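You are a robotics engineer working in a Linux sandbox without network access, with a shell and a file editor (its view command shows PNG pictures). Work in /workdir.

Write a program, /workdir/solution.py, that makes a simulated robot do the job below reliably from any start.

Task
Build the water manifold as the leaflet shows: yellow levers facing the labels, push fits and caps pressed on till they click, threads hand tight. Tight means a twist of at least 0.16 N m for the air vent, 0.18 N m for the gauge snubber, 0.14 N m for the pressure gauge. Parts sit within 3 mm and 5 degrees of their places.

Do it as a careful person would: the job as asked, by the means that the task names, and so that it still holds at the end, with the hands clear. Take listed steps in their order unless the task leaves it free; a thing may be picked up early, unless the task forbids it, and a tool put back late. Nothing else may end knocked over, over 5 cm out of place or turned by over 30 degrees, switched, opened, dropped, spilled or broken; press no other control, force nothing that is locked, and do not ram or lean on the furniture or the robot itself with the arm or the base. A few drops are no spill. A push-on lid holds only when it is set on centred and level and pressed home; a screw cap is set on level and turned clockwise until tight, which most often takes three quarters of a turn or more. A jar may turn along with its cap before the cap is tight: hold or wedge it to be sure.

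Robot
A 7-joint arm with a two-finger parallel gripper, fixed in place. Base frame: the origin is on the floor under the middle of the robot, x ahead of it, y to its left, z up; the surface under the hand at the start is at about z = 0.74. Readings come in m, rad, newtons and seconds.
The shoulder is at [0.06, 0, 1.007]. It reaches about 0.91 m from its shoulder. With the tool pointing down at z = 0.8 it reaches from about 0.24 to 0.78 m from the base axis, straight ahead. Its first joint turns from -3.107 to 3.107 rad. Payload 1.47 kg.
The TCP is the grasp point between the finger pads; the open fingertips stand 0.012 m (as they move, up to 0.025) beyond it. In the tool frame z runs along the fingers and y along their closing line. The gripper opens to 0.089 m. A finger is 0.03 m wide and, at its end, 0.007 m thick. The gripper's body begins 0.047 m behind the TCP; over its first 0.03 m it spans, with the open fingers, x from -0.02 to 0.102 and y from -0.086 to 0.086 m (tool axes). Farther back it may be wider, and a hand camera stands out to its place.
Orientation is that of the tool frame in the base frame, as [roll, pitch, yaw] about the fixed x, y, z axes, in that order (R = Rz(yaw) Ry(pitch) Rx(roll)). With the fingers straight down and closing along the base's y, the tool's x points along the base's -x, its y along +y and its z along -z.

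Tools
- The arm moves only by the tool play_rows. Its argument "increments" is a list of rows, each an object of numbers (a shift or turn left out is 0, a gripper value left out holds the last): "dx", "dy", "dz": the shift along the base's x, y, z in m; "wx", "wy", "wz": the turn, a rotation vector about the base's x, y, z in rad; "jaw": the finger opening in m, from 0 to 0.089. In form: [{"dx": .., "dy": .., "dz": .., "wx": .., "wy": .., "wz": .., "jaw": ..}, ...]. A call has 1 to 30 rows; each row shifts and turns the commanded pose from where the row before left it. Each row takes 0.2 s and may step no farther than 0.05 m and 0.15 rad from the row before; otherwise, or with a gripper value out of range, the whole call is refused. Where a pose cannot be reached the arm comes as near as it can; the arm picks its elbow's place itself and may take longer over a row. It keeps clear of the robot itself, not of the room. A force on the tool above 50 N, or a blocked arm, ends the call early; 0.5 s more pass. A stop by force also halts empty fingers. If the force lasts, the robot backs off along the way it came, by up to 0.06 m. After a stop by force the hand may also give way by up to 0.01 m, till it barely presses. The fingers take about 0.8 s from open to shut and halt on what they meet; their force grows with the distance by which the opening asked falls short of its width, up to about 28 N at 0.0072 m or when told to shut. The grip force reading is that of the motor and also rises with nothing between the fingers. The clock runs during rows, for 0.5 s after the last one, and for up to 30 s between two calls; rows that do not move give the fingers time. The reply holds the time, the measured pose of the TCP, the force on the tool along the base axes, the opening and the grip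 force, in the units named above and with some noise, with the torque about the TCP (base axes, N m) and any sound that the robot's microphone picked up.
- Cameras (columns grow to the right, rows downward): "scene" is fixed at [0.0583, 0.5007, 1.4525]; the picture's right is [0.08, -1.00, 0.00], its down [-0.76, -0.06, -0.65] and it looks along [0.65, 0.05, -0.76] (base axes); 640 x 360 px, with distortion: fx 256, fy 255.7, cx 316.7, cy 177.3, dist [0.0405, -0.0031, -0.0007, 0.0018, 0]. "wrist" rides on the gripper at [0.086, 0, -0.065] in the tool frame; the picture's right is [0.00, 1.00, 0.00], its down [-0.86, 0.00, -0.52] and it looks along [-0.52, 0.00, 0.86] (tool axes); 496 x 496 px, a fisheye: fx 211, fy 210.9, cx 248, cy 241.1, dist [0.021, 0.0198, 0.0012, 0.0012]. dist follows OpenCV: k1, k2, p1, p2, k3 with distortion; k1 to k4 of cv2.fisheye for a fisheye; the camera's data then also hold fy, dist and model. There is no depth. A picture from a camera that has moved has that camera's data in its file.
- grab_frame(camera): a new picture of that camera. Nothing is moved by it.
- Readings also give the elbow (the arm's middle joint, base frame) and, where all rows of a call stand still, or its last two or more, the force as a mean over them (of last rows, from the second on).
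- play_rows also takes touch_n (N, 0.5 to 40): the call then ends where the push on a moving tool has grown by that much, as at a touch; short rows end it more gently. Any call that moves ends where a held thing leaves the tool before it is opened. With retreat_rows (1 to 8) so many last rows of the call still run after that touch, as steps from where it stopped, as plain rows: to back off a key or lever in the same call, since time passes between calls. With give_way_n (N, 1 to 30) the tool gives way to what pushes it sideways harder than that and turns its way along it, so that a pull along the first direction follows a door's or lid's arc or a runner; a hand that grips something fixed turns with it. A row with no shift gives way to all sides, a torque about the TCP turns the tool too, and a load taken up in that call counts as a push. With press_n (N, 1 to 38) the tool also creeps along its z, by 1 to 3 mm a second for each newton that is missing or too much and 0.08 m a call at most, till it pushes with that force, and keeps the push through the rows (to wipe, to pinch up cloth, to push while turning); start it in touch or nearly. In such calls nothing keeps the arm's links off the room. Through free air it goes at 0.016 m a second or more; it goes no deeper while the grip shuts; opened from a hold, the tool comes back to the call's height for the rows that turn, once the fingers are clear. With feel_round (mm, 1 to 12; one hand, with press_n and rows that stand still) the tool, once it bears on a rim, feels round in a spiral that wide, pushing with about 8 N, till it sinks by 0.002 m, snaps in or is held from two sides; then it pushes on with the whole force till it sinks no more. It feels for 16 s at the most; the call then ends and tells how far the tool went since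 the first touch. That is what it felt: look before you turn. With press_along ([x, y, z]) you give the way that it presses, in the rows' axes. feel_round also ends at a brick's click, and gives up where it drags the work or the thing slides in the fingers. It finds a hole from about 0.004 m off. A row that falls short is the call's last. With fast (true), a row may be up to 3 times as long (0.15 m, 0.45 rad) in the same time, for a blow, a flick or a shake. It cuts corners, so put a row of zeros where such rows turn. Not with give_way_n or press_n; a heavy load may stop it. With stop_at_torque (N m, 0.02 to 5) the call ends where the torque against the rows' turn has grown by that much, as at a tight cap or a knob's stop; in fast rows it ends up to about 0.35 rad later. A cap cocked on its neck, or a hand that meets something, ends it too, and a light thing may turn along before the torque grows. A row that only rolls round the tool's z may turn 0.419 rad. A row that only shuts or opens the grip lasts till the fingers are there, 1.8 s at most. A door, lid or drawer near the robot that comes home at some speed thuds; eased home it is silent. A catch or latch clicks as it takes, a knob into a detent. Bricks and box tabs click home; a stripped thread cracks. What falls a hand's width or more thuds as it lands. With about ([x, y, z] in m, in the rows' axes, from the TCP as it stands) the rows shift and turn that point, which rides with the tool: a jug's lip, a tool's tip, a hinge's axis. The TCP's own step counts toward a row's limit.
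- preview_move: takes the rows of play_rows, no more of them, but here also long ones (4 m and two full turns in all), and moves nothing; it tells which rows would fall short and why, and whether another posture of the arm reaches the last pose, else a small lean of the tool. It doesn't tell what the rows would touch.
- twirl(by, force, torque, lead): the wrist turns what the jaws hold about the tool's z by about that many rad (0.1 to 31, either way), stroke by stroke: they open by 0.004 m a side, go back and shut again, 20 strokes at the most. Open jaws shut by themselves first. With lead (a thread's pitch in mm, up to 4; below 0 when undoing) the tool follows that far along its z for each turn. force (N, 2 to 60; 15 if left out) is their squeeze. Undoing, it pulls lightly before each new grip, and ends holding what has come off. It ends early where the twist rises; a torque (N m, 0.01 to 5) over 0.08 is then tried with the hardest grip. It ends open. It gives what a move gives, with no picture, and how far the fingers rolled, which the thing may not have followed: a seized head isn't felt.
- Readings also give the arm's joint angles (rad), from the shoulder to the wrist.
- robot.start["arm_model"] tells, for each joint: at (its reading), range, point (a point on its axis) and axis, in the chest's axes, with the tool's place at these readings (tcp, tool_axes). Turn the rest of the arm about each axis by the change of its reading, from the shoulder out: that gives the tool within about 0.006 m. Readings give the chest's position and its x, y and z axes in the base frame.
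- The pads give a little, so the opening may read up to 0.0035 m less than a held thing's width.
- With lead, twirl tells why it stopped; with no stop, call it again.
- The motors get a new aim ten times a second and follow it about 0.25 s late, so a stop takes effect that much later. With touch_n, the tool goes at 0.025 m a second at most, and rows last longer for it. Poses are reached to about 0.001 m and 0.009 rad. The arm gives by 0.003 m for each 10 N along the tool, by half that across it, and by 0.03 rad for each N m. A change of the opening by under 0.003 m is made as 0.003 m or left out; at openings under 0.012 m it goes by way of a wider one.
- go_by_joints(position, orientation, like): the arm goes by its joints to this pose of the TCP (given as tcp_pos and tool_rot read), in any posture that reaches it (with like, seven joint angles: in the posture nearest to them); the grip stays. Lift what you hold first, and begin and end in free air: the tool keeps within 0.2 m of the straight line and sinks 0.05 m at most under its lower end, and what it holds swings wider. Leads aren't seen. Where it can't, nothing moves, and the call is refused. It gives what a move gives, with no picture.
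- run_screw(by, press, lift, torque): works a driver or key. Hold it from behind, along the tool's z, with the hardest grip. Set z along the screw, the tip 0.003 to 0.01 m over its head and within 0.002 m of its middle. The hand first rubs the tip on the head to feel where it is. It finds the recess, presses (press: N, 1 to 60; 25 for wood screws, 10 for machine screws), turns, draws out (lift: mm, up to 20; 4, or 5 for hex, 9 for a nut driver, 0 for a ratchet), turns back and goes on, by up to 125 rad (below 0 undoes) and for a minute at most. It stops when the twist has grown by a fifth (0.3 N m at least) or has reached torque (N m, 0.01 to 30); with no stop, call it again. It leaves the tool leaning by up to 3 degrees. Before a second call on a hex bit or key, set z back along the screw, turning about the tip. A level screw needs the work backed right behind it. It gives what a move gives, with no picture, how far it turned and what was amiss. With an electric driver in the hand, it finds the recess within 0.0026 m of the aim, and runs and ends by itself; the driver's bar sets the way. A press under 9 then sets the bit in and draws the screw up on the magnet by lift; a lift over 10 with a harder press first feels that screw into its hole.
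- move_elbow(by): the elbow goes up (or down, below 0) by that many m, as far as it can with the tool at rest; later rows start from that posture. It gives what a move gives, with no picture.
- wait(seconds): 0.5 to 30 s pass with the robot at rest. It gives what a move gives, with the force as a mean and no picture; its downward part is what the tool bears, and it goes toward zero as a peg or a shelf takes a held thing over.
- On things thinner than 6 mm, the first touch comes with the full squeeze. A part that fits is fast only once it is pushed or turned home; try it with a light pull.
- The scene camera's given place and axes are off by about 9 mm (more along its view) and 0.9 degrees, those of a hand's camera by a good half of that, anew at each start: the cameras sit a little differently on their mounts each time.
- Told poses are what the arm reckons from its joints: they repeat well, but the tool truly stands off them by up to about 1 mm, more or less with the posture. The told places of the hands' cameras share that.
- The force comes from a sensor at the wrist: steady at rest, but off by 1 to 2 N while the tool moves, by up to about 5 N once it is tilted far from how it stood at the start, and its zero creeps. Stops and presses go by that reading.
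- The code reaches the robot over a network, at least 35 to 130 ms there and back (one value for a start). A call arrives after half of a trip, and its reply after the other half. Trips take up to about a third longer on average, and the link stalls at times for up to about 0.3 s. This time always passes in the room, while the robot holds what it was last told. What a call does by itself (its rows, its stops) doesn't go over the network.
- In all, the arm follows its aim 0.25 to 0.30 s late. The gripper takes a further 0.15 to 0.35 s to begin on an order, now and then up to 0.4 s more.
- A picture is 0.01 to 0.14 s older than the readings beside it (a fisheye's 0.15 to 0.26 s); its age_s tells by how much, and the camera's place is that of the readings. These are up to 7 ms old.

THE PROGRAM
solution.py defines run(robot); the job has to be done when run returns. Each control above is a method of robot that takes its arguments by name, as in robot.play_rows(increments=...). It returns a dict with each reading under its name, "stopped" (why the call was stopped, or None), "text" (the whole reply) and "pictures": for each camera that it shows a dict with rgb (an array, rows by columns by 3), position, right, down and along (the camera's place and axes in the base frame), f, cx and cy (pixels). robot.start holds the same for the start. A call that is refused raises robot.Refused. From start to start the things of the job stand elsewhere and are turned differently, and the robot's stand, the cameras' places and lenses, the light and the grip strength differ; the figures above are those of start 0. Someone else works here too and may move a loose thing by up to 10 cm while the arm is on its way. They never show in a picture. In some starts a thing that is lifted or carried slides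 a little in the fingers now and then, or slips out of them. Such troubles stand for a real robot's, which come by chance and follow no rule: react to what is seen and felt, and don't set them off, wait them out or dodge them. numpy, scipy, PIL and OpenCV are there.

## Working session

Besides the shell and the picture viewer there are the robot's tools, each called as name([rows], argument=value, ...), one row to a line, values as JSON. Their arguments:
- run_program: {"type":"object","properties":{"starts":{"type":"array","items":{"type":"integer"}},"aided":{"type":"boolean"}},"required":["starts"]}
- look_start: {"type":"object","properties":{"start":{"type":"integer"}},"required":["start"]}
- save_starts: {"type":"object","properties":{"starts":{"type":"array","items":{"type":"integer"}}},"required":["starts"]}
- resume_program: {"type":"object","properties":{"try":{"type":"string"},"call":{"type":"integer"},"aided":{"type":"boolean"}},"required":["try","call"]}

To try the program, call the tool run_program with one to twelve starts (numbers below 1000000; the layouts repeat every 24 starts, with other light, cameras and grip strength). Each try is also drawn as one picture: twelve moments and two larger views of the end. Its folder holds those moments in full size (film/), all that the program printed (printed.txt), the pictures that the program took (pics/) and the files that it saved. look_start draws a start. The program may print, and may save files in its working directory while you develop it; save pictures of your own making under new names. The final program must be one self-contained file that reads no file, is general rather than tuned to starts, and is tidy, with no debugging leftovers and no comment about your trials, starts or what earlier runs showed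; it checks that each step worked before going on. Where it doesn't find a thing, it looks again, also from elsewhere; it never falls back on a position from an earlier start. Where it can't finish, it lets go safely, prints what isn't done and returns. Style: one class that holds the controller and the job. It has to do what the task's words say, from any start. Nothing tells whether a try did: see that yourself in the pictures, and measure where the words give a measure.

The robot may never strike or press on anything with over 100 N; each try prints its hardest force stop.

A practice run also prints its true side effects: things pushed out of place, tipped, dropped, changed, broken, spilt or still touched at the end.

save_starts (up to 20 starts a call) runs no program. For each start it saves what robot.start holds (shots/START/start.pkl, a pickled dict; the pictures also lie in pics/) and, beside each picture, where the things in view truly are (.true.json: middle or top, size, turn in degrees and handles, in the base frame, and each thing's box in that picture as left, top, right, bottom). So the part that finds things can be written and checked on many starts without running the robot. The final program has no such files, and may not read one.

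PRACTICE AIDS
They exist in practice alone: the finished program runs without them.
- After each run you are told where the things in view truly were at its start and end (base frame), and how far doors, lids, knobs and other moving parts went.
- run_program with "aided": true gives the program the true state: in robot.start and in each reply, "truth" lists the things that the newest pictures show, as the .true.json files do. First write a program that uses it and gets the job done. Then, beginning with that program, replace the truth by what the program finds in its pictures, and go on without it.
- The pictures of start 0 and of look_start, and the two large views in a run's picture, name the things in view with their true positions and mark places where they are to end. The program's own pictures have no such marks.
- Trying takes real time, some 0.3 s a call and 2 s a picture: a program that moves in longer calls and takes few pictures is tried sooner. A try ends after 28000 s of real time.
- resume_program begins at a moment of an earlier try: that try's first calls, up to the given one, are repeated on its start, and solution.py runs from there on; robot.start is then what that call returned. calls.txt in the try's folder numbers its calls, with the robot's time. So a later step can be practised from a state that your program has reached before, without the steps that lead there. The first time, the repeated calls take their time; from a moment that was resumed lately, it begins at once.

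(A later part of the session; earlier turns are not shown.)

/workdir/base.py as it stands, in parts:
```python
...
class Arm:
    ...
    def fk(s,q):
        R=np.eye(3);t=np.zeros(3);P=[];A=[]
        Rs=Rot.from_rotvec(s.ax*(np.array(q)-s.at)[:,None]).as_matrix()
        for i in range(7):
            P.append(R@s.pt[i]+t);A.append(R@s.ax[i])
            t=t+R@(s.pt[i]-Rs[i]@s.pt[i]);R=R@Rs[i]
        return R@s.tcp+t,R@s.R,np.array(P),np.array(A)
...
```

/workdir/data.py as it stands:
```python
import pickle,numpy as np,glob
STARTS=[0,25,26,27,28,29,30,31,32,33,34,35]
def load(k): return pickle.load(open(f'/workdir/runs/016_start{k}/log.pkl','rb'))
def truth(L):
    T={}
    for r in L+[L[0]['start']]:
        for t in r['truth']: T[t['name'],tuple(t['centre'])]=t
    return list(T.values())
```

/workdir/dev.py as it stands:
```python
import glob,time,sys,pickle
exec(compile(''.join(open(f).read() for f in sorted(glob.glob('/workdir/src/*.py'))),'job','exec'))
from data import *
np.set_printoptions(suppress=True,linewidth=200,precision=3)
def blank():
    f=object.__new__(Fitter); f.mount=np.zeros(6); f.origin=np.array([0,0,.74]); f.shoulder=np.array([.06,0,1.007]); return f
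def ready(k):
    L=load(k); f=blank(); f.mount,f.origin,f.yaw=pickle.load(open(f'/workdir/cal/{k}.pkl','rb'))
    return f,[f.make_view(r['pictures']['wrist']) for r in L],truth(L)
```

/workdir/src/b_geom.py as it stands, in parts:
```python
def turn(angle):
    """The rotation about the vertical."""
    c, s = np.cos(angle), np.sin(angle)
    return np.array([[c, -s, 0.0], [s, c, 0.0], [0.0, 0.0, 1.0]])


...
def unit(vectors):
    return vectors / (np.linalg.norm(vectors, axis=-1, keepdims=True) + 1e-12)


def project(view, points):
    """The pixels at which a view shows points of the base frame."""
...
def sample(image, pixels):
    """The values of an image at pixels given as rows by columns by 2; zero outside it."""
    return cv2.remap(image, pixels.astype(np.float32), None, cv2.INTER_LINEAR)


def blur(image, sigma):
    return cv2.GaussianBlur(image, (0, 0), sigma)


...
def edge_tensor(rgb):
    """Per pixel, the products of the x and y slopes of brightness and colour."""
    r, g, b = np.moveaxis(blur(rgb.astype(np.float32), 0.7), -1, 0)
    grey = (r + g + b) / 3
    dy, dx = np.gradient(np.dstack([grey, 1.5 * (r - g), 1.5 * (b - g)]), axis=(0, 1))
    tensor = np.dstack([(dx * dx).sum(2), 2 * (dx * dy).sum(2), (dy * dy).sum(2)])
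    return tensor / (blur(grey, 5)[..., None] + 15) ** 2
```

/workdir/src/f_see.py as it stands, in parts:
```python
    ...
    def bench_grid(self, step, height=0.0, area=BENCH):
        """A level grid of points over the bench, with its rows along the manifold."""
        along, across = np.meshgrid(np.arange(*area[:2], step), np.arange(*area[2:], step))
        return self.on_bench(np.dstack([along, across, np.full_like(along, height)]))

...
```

View /workdir/v/a.png

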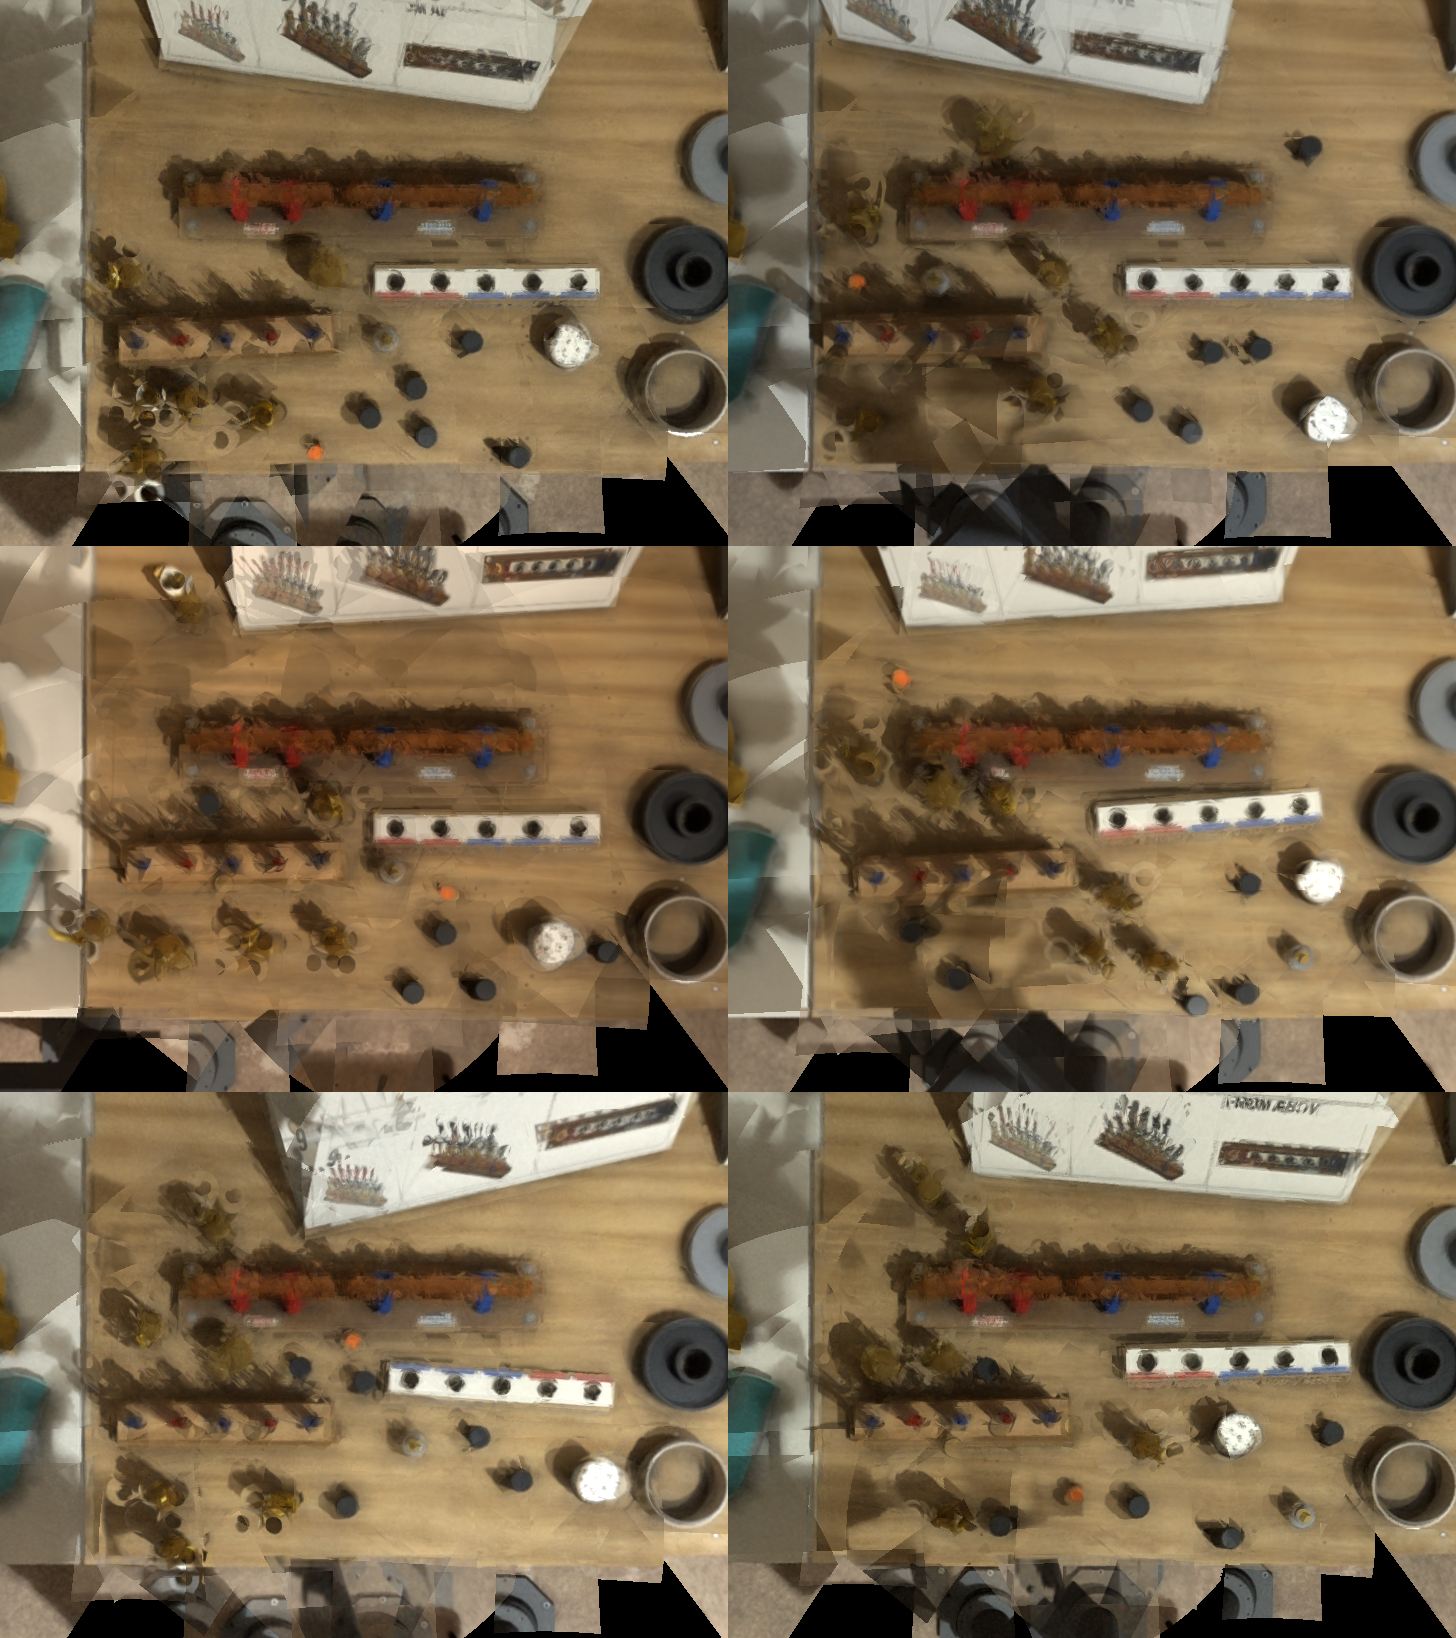

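```bash
cd /workdir; python3 -c "
import pickle,numpy as np
np.set_printoptions(suppress=True,precision=4,linewidth=200)
s=pickle.load(open('shots/0/start.pkl','rb'))
for k,v in s['arm_model'].items(): print(k,np.array(v).tolist())
from base import *
a=Arm(s); t,R,P,A=a.fk(np.zeros(7)); print(t,R,P,A)
from data import *
for k in STARTS:
    m,o,y=pickle.load(open(f'cal/{k}.pkl','rb')); d=o[:2]-[.06,0]; print(k,o,round(np.hypot(*d),3),round(np.degrees(np.arctan2(d[1],d[0]))),round(np.degrees(y)+90,1), load(k)[0]['start']['chest position'])
"
cat > t9.py <<'E'
from dev import *
import warnings; warnings.simplefilter('ignore')
def rgb(m):
    l=np.dstack([m[...,1],0*m[...,1],m[...,2]]); l=l-l.mean(2,keepdims=True)+m[...,:1]
    return np.nan_to_num(np.clip((np.exp(l)-10)*1.2,0,255))[::-1,:,::-1].astype(np.uint8)
def ringk(r,step):
    n=int(r/step)+3; x,y=np.meshgrid(*[np.arange(-n,n+1)*step]*2); d=np.hypot(x,y)+1e-9
    w=np.exp(-((d-r)/(0.7*step))**2); w/=w.sum(); return [(w*(x*x-y*y)/d**2).astype(np.float32),(w*2*x*y/d**2).astype(np.float32)]
ims=[]; step=1.25*MM
for k in (26,31):
    f,V,T=ready(k)
    for h,r in ((0.052,.0185),(0.025,.0143)):
        t0=time.time(); g=f.bench_grid(step,h); S=[];E=0;W=0
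        for v in V:
            px=project(v,g); t=sample(v.tones,px); ok=(sample(v.mask,px)>.99)&(unit(v.eye-g)[...,2]>0.6)
            e=edge_tensor(sample(v.lens['rgb'],px)); E=E+np.dstack([e[...,0]-e[...,2],e[...,1]])*(ok/(e[...,0]+e[...,2]+0.03**2))[...,None]; W=W+ok
            t[~ok]=np.nan; S.append(t)
        E=E/(W[...,None]+.5); K=ringk(r,step); sc=sum(cv2.filter2D(E[...,i].astype(np.float32),-1,K[i]) for i in (0,1)); print(sc.max(),time.time()-t0)
        ims+=[rgb(np.nanmedian(S,0)),cv2.cvtColor(np.clip(sc*400,0,255).astype(np.uint8)[::-1],cv2.COLOR_GRAY2BGR)]
cv2.imwrite('v/a.png',np.vstack([np.hstack(ims[i:i+2]) for i in range(0,len(ims),2)]))
E
python3 t9.py
```

```text
at [0.59551, -0.12793, -0.01588, 1.85022, -0.00209, 1.41895, -2.56127]
range [[-3.05433, 3.05433], [-2.02458, 2.05949], [-3.05433, 3.05433], [-0.05236, 3.15905], [-3.05433, 3.05433], [-1.65806, 3.10669], [-3.05433, 3.05433]]
point [[0.06, 0.0, 0.0], [0.06, 0.0, 0.0], [0.0291, -0.021, 0.2906], [0.0726, 0.0076, 0.2973], [0.3657, 0.1994, 0.3222], [0.3657, 0.1994, 0.3222], [0.4293, 0.2411, 0.2252]]
axis [[0.0, 0.0, 1.0], [-0.5609, 0.8279, 0.0], [-0.1056, -0.0715, 0.9918], [-0.5478, 0.8366, 0.002], [0.8269, 0.5418, -0.1509], [-0.5481, 0.8364, 0.0], [0.0003, 0.0002, -1.0]]
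slides [False, False, False, False, False, False, False]
tcp [0.4293, 0.2411, 0.0754]
tool_axes [[-1.0, 0.0002, -0.0003], [0.0002, 1.0, 0.0002], [0.0003, 0.0002, -1.0]]
[-0.0409  0.0001  1.8893] [[-1.      0.     -0.    ]
 [-0.     -1.      0.0001]
 [-0.      0.0001  1.    ]] [[ 0.0601  0.      1.007 ]
 [ 0.0601  0.      1.007 ]
 [ 0.0601 -0.0001  1.3   ]
 [ 0.1126  0.0001  1.3   ]
 [ 0.0351  0.      1.6425]
 [ 0.0351  0.      1.6425]
 [-0.0409  0.      1.7395]] [[ 0.      0.      1.    ]
 [ 0.      1.      0.    ]
 [ 0.      0.      1.    ]
 [ 0.      1.     -0.    ]
 [-0.      0.      1.    ]
 [-0.      1.     -0.0001]
 [-0.      0.0001  1.    ]]
0 [0.6249 0.4428 0.7409] 0.718 38 404.9 [0.0001, 0.0, 1.007]
25 [0.4829 0.3731 0.7403] 0.564 41 405.0 [-0.0, 0.0001, 1.0071]
26 [0.3783 0.604  0.74  ] 0.683 62 90.0 [0.0001, 0.0, 1.0072]
27 [0.4828 0.3731 0.7405] 0.564 41 405.0 [0.0001, 0.0, 1.007]
28 [0.5191 0.5491 0.7401] 0.716 50 405.0 [-0.0, -0.0001, 1.0071]
29 [0.4814 0.4435 0.7403] 0.612 46 405.1 [0.0001, 0.0, 1.007]
30 [ 0.7055 -0.0788  0.7401] 0.65 -7 360.0 [-0.0002, -0.0002, 1.0071]
31 [0.5173 0.3376 0.74  ] 0.568 36 405.1 [-0.0, -0.0003, 1.0073]
32 [0.5535 0.3744 0.7401] 0.619 37 405.1 [0.0001, 0.0002, 1.007]
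33 [0.5169 0.3379 0.7398] 0.568 36 405.1 [0.0, 0.0002, 1.007]
34 [0.5535 0.3728 0.7401] 0.618 37 405.0 [0.0001, -0.0, 1.007]
35 [0.5185 0.4788 0.7405] 0.663 46 405.1 [-0.0001, -0.0001, 1.0069]
0.66574633 1.2141807079315186
0.6330203 1.1357042789459229
0.7180612 0.9289889335632324
0.6092719 1.070474624633789
```

View /workdir/v/a.png

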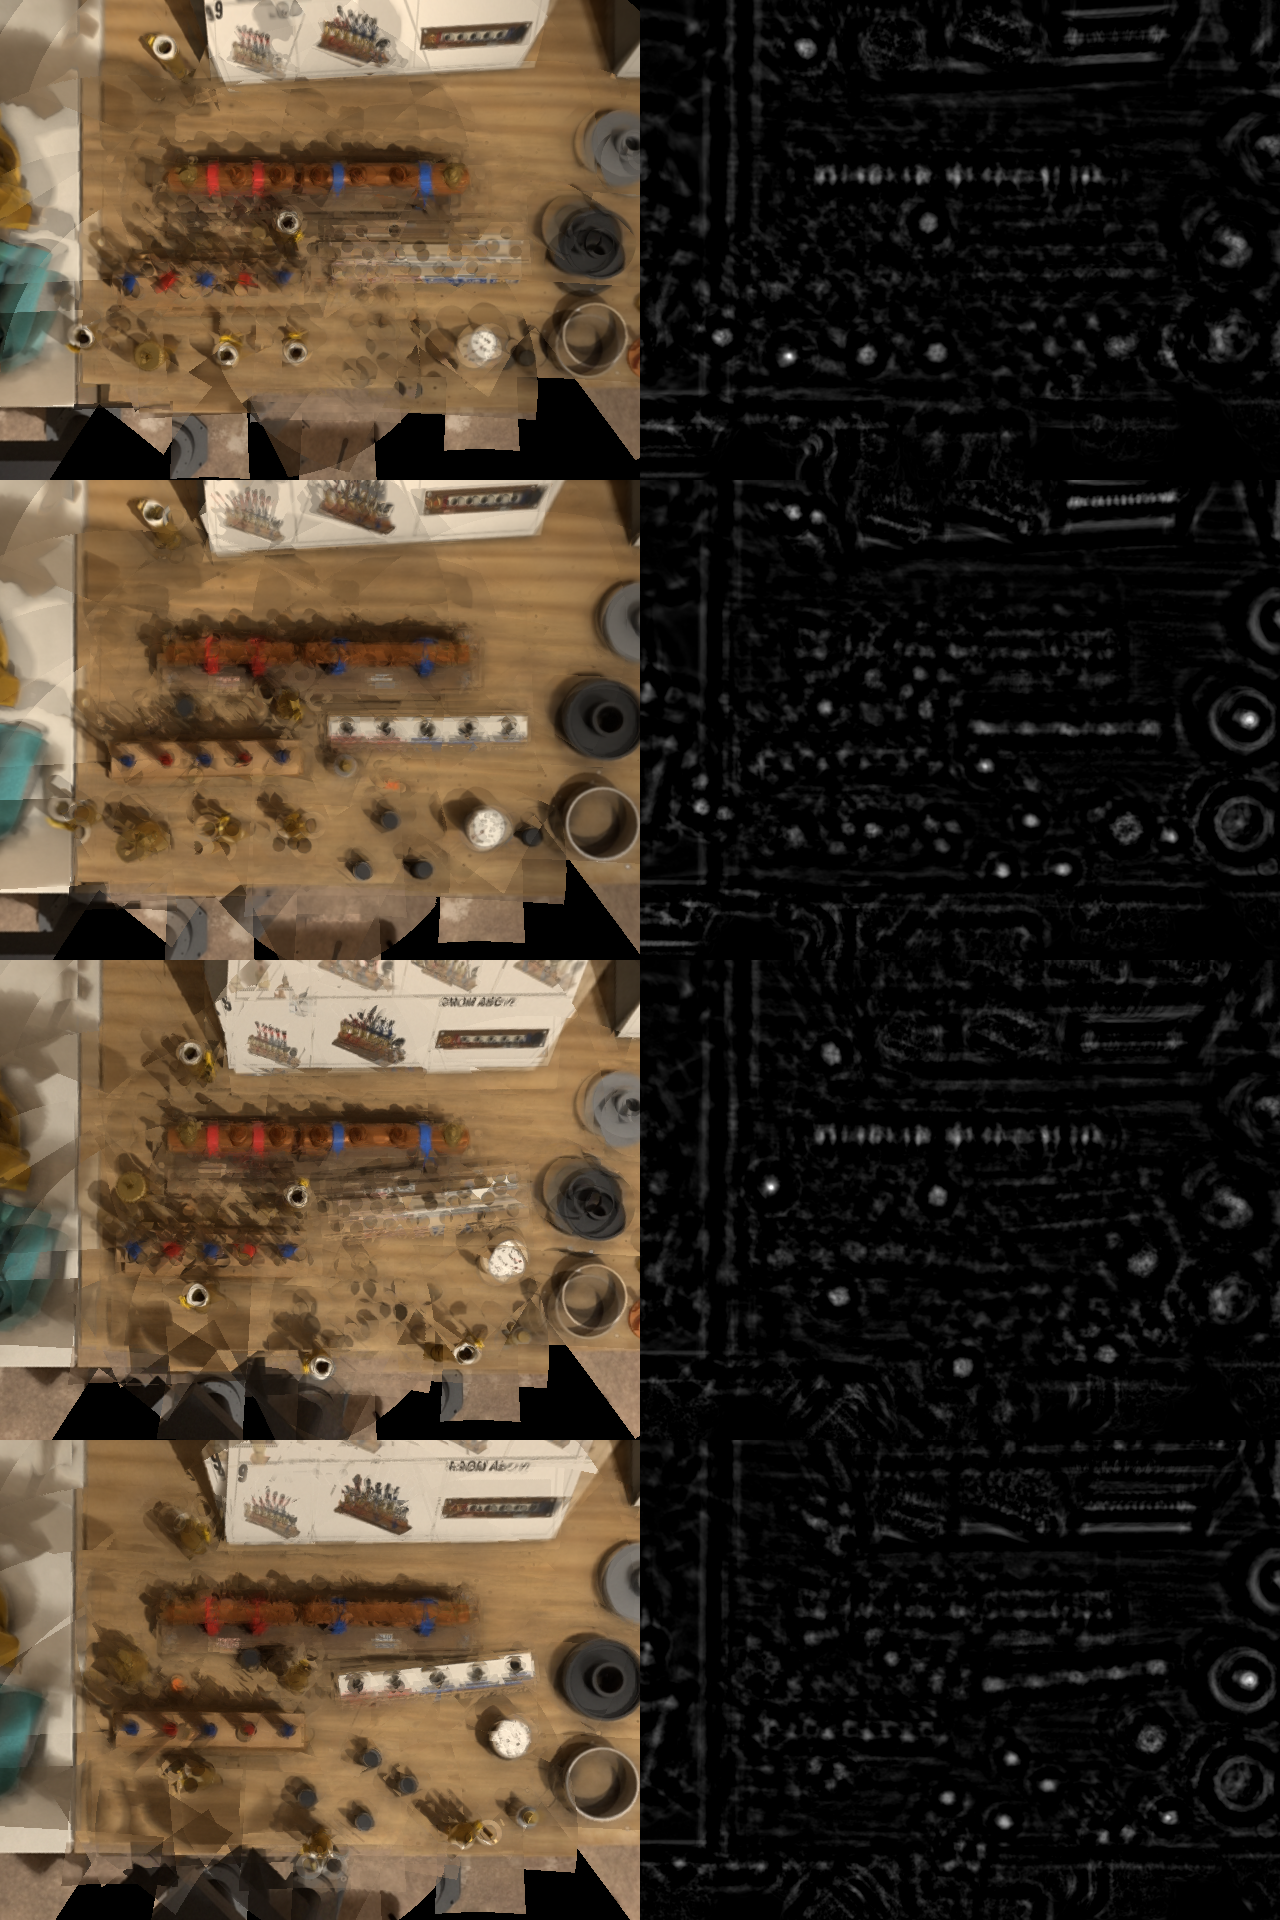

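```bash
cd /workdir; ls runs; cat showlog.py; python3 - <<'E'
import pickle,glob
for f in sorted(glob.glob('runs/0[01][0-5]*/log.pkl')):
    L=pickle.load(open(f,'rb')); print(f,[(i,r['finger_gap'],round(r['tcp_pos'][2]-.74,3)) for i,r in enumerate(L) if r['finger_gap']<0.08][:20])
E
```

```text
002_start1
003_start0
004_start0
005_start0
006_start0
007_start0
008_start0
009_start0
010_start0
011_start0
012_start0
013_start0
014_start0
015_start0
015_start25
015_start26
015_start27
015_start28
015_start29
015_start30
015_start31
015_start32
015_start33
015_start34
015_start35
016_start0
016_start25
016_start26
016_start27
016_start28
016_start29
016_start30
016_start31
016_start32
016_start33
016_start34
016_start35
import pickle,sys,cv2,numpy as np
L=pickle.load(open(sys.argv[1]+'/log.pkl','rb'))
sel=eval(sys.argv[2]) if len(sys.argv)>2 else range(len(L))
ims=[np.clip(255*(cv2.resize(L[i]['pictures']['wrist']['rgb'][150:400,123:373,::-1],(380,380),interpolation=cv2.INTER_CUBIC)/255*1.3)**.75,0,255).astype(np.uint8) for i in sel]
while len(ims)%5 and len(ims)>5: ims.append(ims[0]*0)
cv2.imwrite('v/a.png',np.vstack([np.hstack(ims[i:i+5]) for i in range(0,len(ims),5)]))Traceback (most recent call last):
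  File "<stdin>", line 3, in <module>
KeyError: 'finger_gap'
```

```bash
cd /workdir; python3 - <<'E'
import pickle,glob
for f in sorted(glob.glob('runs/0*_start0/log.pkl')):
    L=pickle.load(open(f,'rb')); print(f,[(i,r['finger_gap'],round(r['tcp_pos'][2]-.74,3)) for i,r in enumerate(L) if r.get('finger_gap',1)<0.08][:20])
E
```

```text
runs/004_start0/log.pkl []
runs/005_start0/log.pkl []
runs/006_start0/log.pkl []
runs/007_start0/log.pkl [(10, 0.05, 0.41), (12, 0.05, 0.41), (14, 0.05, 0.409)]
runs/008_start0/log.pkl [(0, 0.0288, 0.18), (1, 0.0288, 0.107), (2, 0.0288, 0.095), (3, 0.0288, 0.095), (4, 0.0, 0.107), (5, 0.0448, 0.157)]
runs/009_start0/log.pkl [(0, 0.0288, 0.11), (1, 0.0284, 0.08), (2, 0.0448, 0.13)]
runs/010_start0/log.pkl [(0, 0.0348, 0.424), (1, 0.0648, 0.424), (2, 0.0348, 0.424), (3, 0.0648, 0.424), (4, 0.0448, 0.115)]
runs/011_start0/log.pkl [(0, 0.0452, 0.156), (1, 0.0496, 0.192), (2, 0.0652, 0.19), (3, 0.0372, 0.204), (4, 0.0556, 0.173)]
runs/012_start0/log.pkl [(0, 0.0168, 0.223), (1, 0.0168, 0.161), (2, 0.0168, 0.145), (3, 0.0348, 0.196), (4, 0.0268, 0.245), (5, 0.0268, 0.145), (6, 0.0268, 0.128), (7, 0.0372, 0.17)]
runs/013_start0/log.pkl [(0, 0.0268, 0.147), (1, 0.0372, 0.178), (2, 0.0268, 0.146), (3, 0.0368, 0.168), (4, 0.0268, 0.147), (5, 0.0376, 0.172), (6, 0.0264, 0.113), (7, 0.0372, 0.145), (8, 0.0264, 0.113), (9, 0.0368, 0.147)]
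runs/014_start0/log.pkl [(0, 0.0172, 0.203), (1, 0.0276, 0.237), (2, 0.0172, 0.201), (3, 0.0276, 0.236), (4, 0.0172, 0.202), (5, 0.0276, 0.256), (6, 0.0168, 0.203), (7, 0.0276, 0.216), (8, 0.0172, 0.202), (9, 0.0276, 0.216)]
runs/016_start0/log.pkl []
```

```bash
cd /workdir; python3 - <<'E'
import pickle,cv2,numpy as np
S=[(8,0),(8,5),(11,0),(11,1),(11,2),(11,3),(11,4),(12,0),(12,4),(13,6),(14,8),(14,9)]
ims=[]
for a,i in S:
    L=pickle.load(open(f'runs/{a:03d}_start0/log.pkl','rb'))
    ims.append(np.clip(255*(cv2.resize(L[i]['pictures']['wrist']['rgb'][170:390,138:358,::-1],(400,400),interpolation=cv2.INTER_CUBIC)/255*1.3)**.75,0,255).astype(np.uint8))
cv2.imwrite('v/a.png',np.vstack([np.hstack(ims[i:i+4]) for i in range(0,len(ims),4)]))
E
```

```text
(no output)
```

View /workdir/v/a.png

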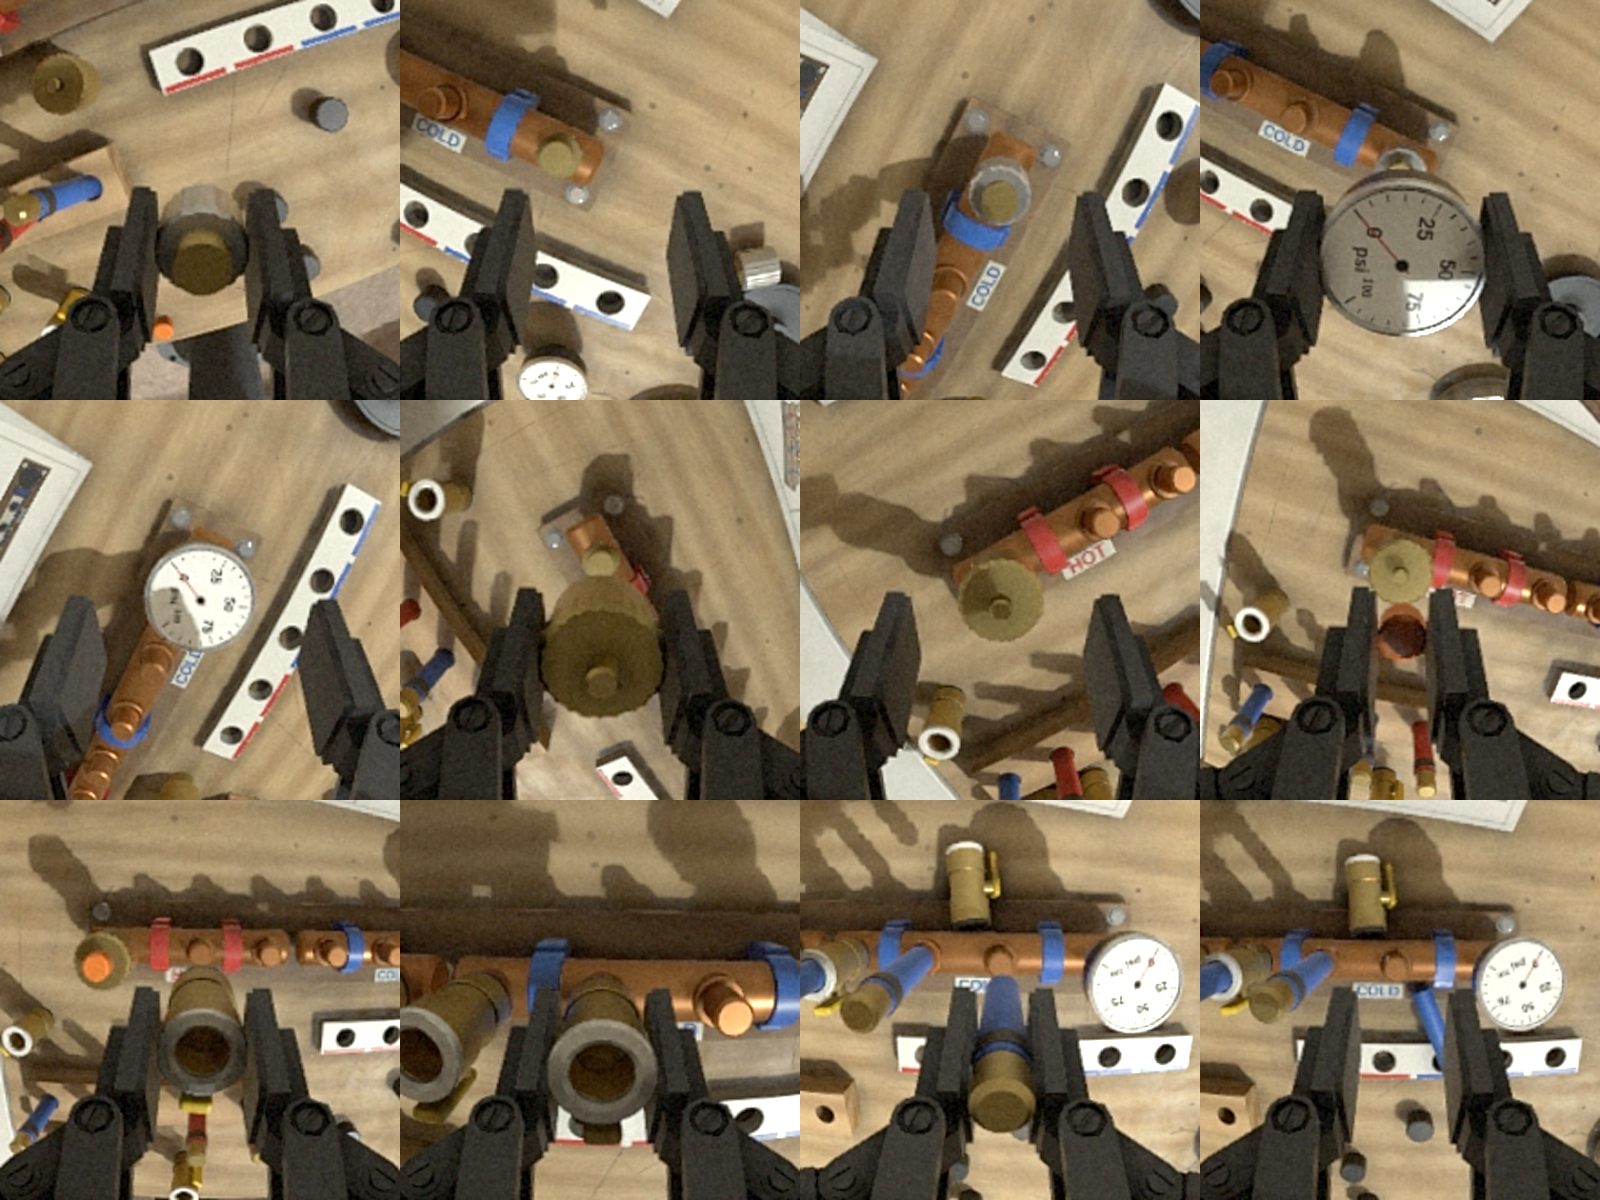

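```bash
cd /workdir; cat > t10.py <<'E'
from dev import *
import warnings; warnings.simplefilter('ignore')
def ringk(r,step):
    n=int(r/step)+3; x,y=np.meshgrid(*[np.arange(-n,n+1)*step]*2); d=np.hypot(x,y)+1e-9
    w=np.exp(-((d-r)/(0.7*step))**2); w/=w.sum(); return [(w*(x*x-y*y)/d**2).astype(np.float32),(w*2*x*y/d**2).astype(np.float32)]
def med(V,P):
    S=[]
    for v in V:
        px=project(v,P[None]); t=sample(v.tones,px)[0]; ok=(sample(v.mask,px)[0]>.99)&(unit(v.eye-P)[...,2]>0.6); t[~ok]=np.nan; S.append(t)
    return np.nanmedian(S,0)
def ring(p,r0,r1,z):
    a=np.linspace(0,6.28,24); return np.vstack([np.c_[p[0]+r*MM*np.cos(a),p[1]+r*MM*np.sin(a),0*a+.74+z*MM] for r in np.linspace(r0,r1,3)])
step=1.25*MM; R={}
for k in STARTS:
    f,V,T=ready(k); wood=np.nanmedian(med(V,f.bench_grid(0.01,0,(-.3,.3,-.29,.08)).reshape(-1,3)),0)
    for name,h,r,Z in (('vent',0.052,.0185,[(7,16,52),(0,8,30)]),('snub',0.025,.0143,[(10,13,25),(0,6,36.4)]),('gauge',.038,.024,[(4,18,38)]),('vcap',.013,.0083,[(0,6,13)])):
        g=f.bench_grid(step,h,(-.33,.29,-.31,.18)); S=[];E=0;W=0
        for v in V:
            px=project(v,g); t=sample(v.tones,px); ok=(sample(v.mask,px)>.99)&(unit(v.eye-g)[...,2]>0.6)
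            e=edge_tensor(sample(v.lens['rgb'],px)); E=E+np.dstack([e[...,0]-e[...,2],e[...,1]])*(ok/(e[...,0]+e[...,2]+0.03**2))[...,None]; W=W+ok
            t[~ok]=np.nan; S.append(t)
        E=E/(W[...,None]+.5); K=ringk(r,step); sc=sum(cv2.filter2D(E[...,i].astype(np.float32),-1,K[i]) for i in (0,1))
        m=blur(np.nan_to_num(np.nanmedian(S,0)-wood).astype(np.float32),2)
        if name=='snub': sc*=(m[...,0]>-.45)&(m[...,2]<.2)&(m[...,0]<.35)&(abs(m[...,1])<.2)
        if name=='vcap': sc*=m[...,1]>.35; sc*=m[...,0]>-.4
        if name=='gauge': sc*=m[...,0]>.2
        if name=='vent': sc*=(m[...,2]<-.1)&(m[...,1]<.15)
        p=g.reshape(-1,3)[sc.argmax()]; 
        for z in Z: R.setdefault((name,z),[]).append(np.nanmean(med(V,ring(p,*z)),0)-wood)
        R.setdefault((name,'sc'),[]).append([sc.max(),*((p-f.origin)@turn(f.yaw))[:2]])
for k,v in R.items(): print(k); print(np.round(np.array(v).T,2))
E
python3 t10.py
```

```text
('vent', (7, 16, 52))
[[-0.27 -0.19 -0.24 -0.29 -0.32 -0.31 -0.33 -0.26 -0.33 -0.32 -0.34 -0.25]
 [ 0.01  0.01  0.01  0.02  0.02  0.02  0.02  0.01  0.01  0.02  0.03  0.01]
 [-0.24 -0.25 -0.24 -0.26 -0.24 -0.26 -0.26 -0.26 -0.25 -0.27 -0.28 -0.27]]
('vent', (0, 8, 30))
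[[-0.38 -0.41 -0.24 -0.32 -0.43 -0.31 -0.51 -0.27 -0.27 -0.44 -0.35 -0.35]
 [ 0.03  0.02  0.03  0.04  0.02  0.02  0.03  0.03  0.01  0.04  0.04  0.03]
 [-0.3  -0.29 -0.27 -0.29 -0.26 -0.28 -0.3  -0.29 -0.26 -0.31 -0.31 -0.31]]
('vent', 'sc')
[[ 0.66  0.67  0.67  0.77  0.67  0.68  0.7   0.72  0.63  0.7   0.64  0.7 ]
 [-0.04 -0.1  -0.21 -0.16 -0.14 -0.23 -0.12 -0.24 -0.23 -0.26 -0.23 -0.18]
 [-0.08  0.06 -0.23 -0.05 -0.07 -0.08  0.06 -0.07 -0.08 -0.07  0.03  0.13]]
('snub', (10, 13, 25))
[[-0.01 -0.11 -0.04  0.14  0.04  0.09 -0.16  0.08 -0.01 -0.09 -0.08  0.07]
 [-0.1  -0.06 -0.08 -0.12 -0.09 -0.13 -0.06 -0.11 -0.09 -0.08 -0.08 -0.1 ]
 [ 0.18  0.12  0.16  0.2   0.18  0.21  0.09  0.15  0.16  0.14  0.14  0.16]]
('snub', (0, 6, 36.4))
[[ 0.02 -0.16 -0.14  0.21  0.02  0.17 -0.18  0.13 -0.05 -0.13 -0.22 -0.06]
 [-0.01  0.01  0.   -0.02 -0.   -0.03  0.01 -0.03 -0.   -0.    0.   -0.01]
 [-0.2  -0.23 -0.23 -0.17 -0.19 -0.18 -0.23 -0.19 -0.22 -0.21 -0.22 -0.18]]
('snub', 'sc')
[[ 0.5   0.5   0.51  0.58  0.53  0.57  0.54  0.51  0.55  0.51  0.49  0.56]
 [ 0.02 -0.17  0.03  0.23  0.05  0.23 -0.11  0.26  0.13 -0.05 -0.11  0.24]
 [-0.15 -0.09 -0.14 -0.23 -0.17 -0.25 -0.25 -0.25 -0.18 -0.08 -0.08 -0.04]]
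('gauge', (4, 18, 38))
[[ 0.75  0.99  0.67  0.93  0.82  0.78  0.75  0.8   0.83  0.81  0.84  0.79]
 [-0.17 -0.18 -0.19 -0.18 -0.17 -0.17 -0.17 -0.18 -0.17 -0.18 -0.17 -0.18]
 [ 0.27  0.28  0.28  0.29  0.3   0.27  0.27  0.28  0.27  0.29  0.27  0.27]]
('gauge', 'sc')
[[ 0.81  0.78  0.8   0.83  0.83  0.82  0.83  0.82  0.83  0.83  0.82  0.82]
 [ 0.22  0.25  0.2   0.25  0.25  0.16  0.26  0.23  0.24  0.23  0.26  0.24]
 [-0.16 -0.24 -0.22 -0.15 -0.21 -0.16 -0.15 -0.16 -0.19 -0.17 -0.18 -0.17]]
('vcap', (0, 6, 13))
[[ 0.11 -0.07  0.1   0.08 -0.05 -0.25 -0.1  -0.03  0.07 -0.05  0.03 -0.04]
 [ 0.46  0.46  0.44  0.47  0.46  0.49  0.48  0.47  0.46  0.46  0.45  0.47]
 [-0.35 -0.4  -0.31 -0.39 -0.39 -0.31 -0.41 -0.44 -0.38 -0.41 -0.35 -0.42]]
('vcap', 'sc')
[[ 0.82  0.7   0.85  0.84  0.84  0.83  0.8   0.82  0.8   0.85  0.68  0.72]
 [-0.05 -0.26  0.09 -0.21 -0.01 -0.02 -0.26 -0.18  0.18 -0.23 -0.09 -0.06]
 [-0.28 -0.09 -0.16  0.08 -0.05 -0.23  0.02 -0.09 -0.2   0.04 -0.22 -0.07]]
```

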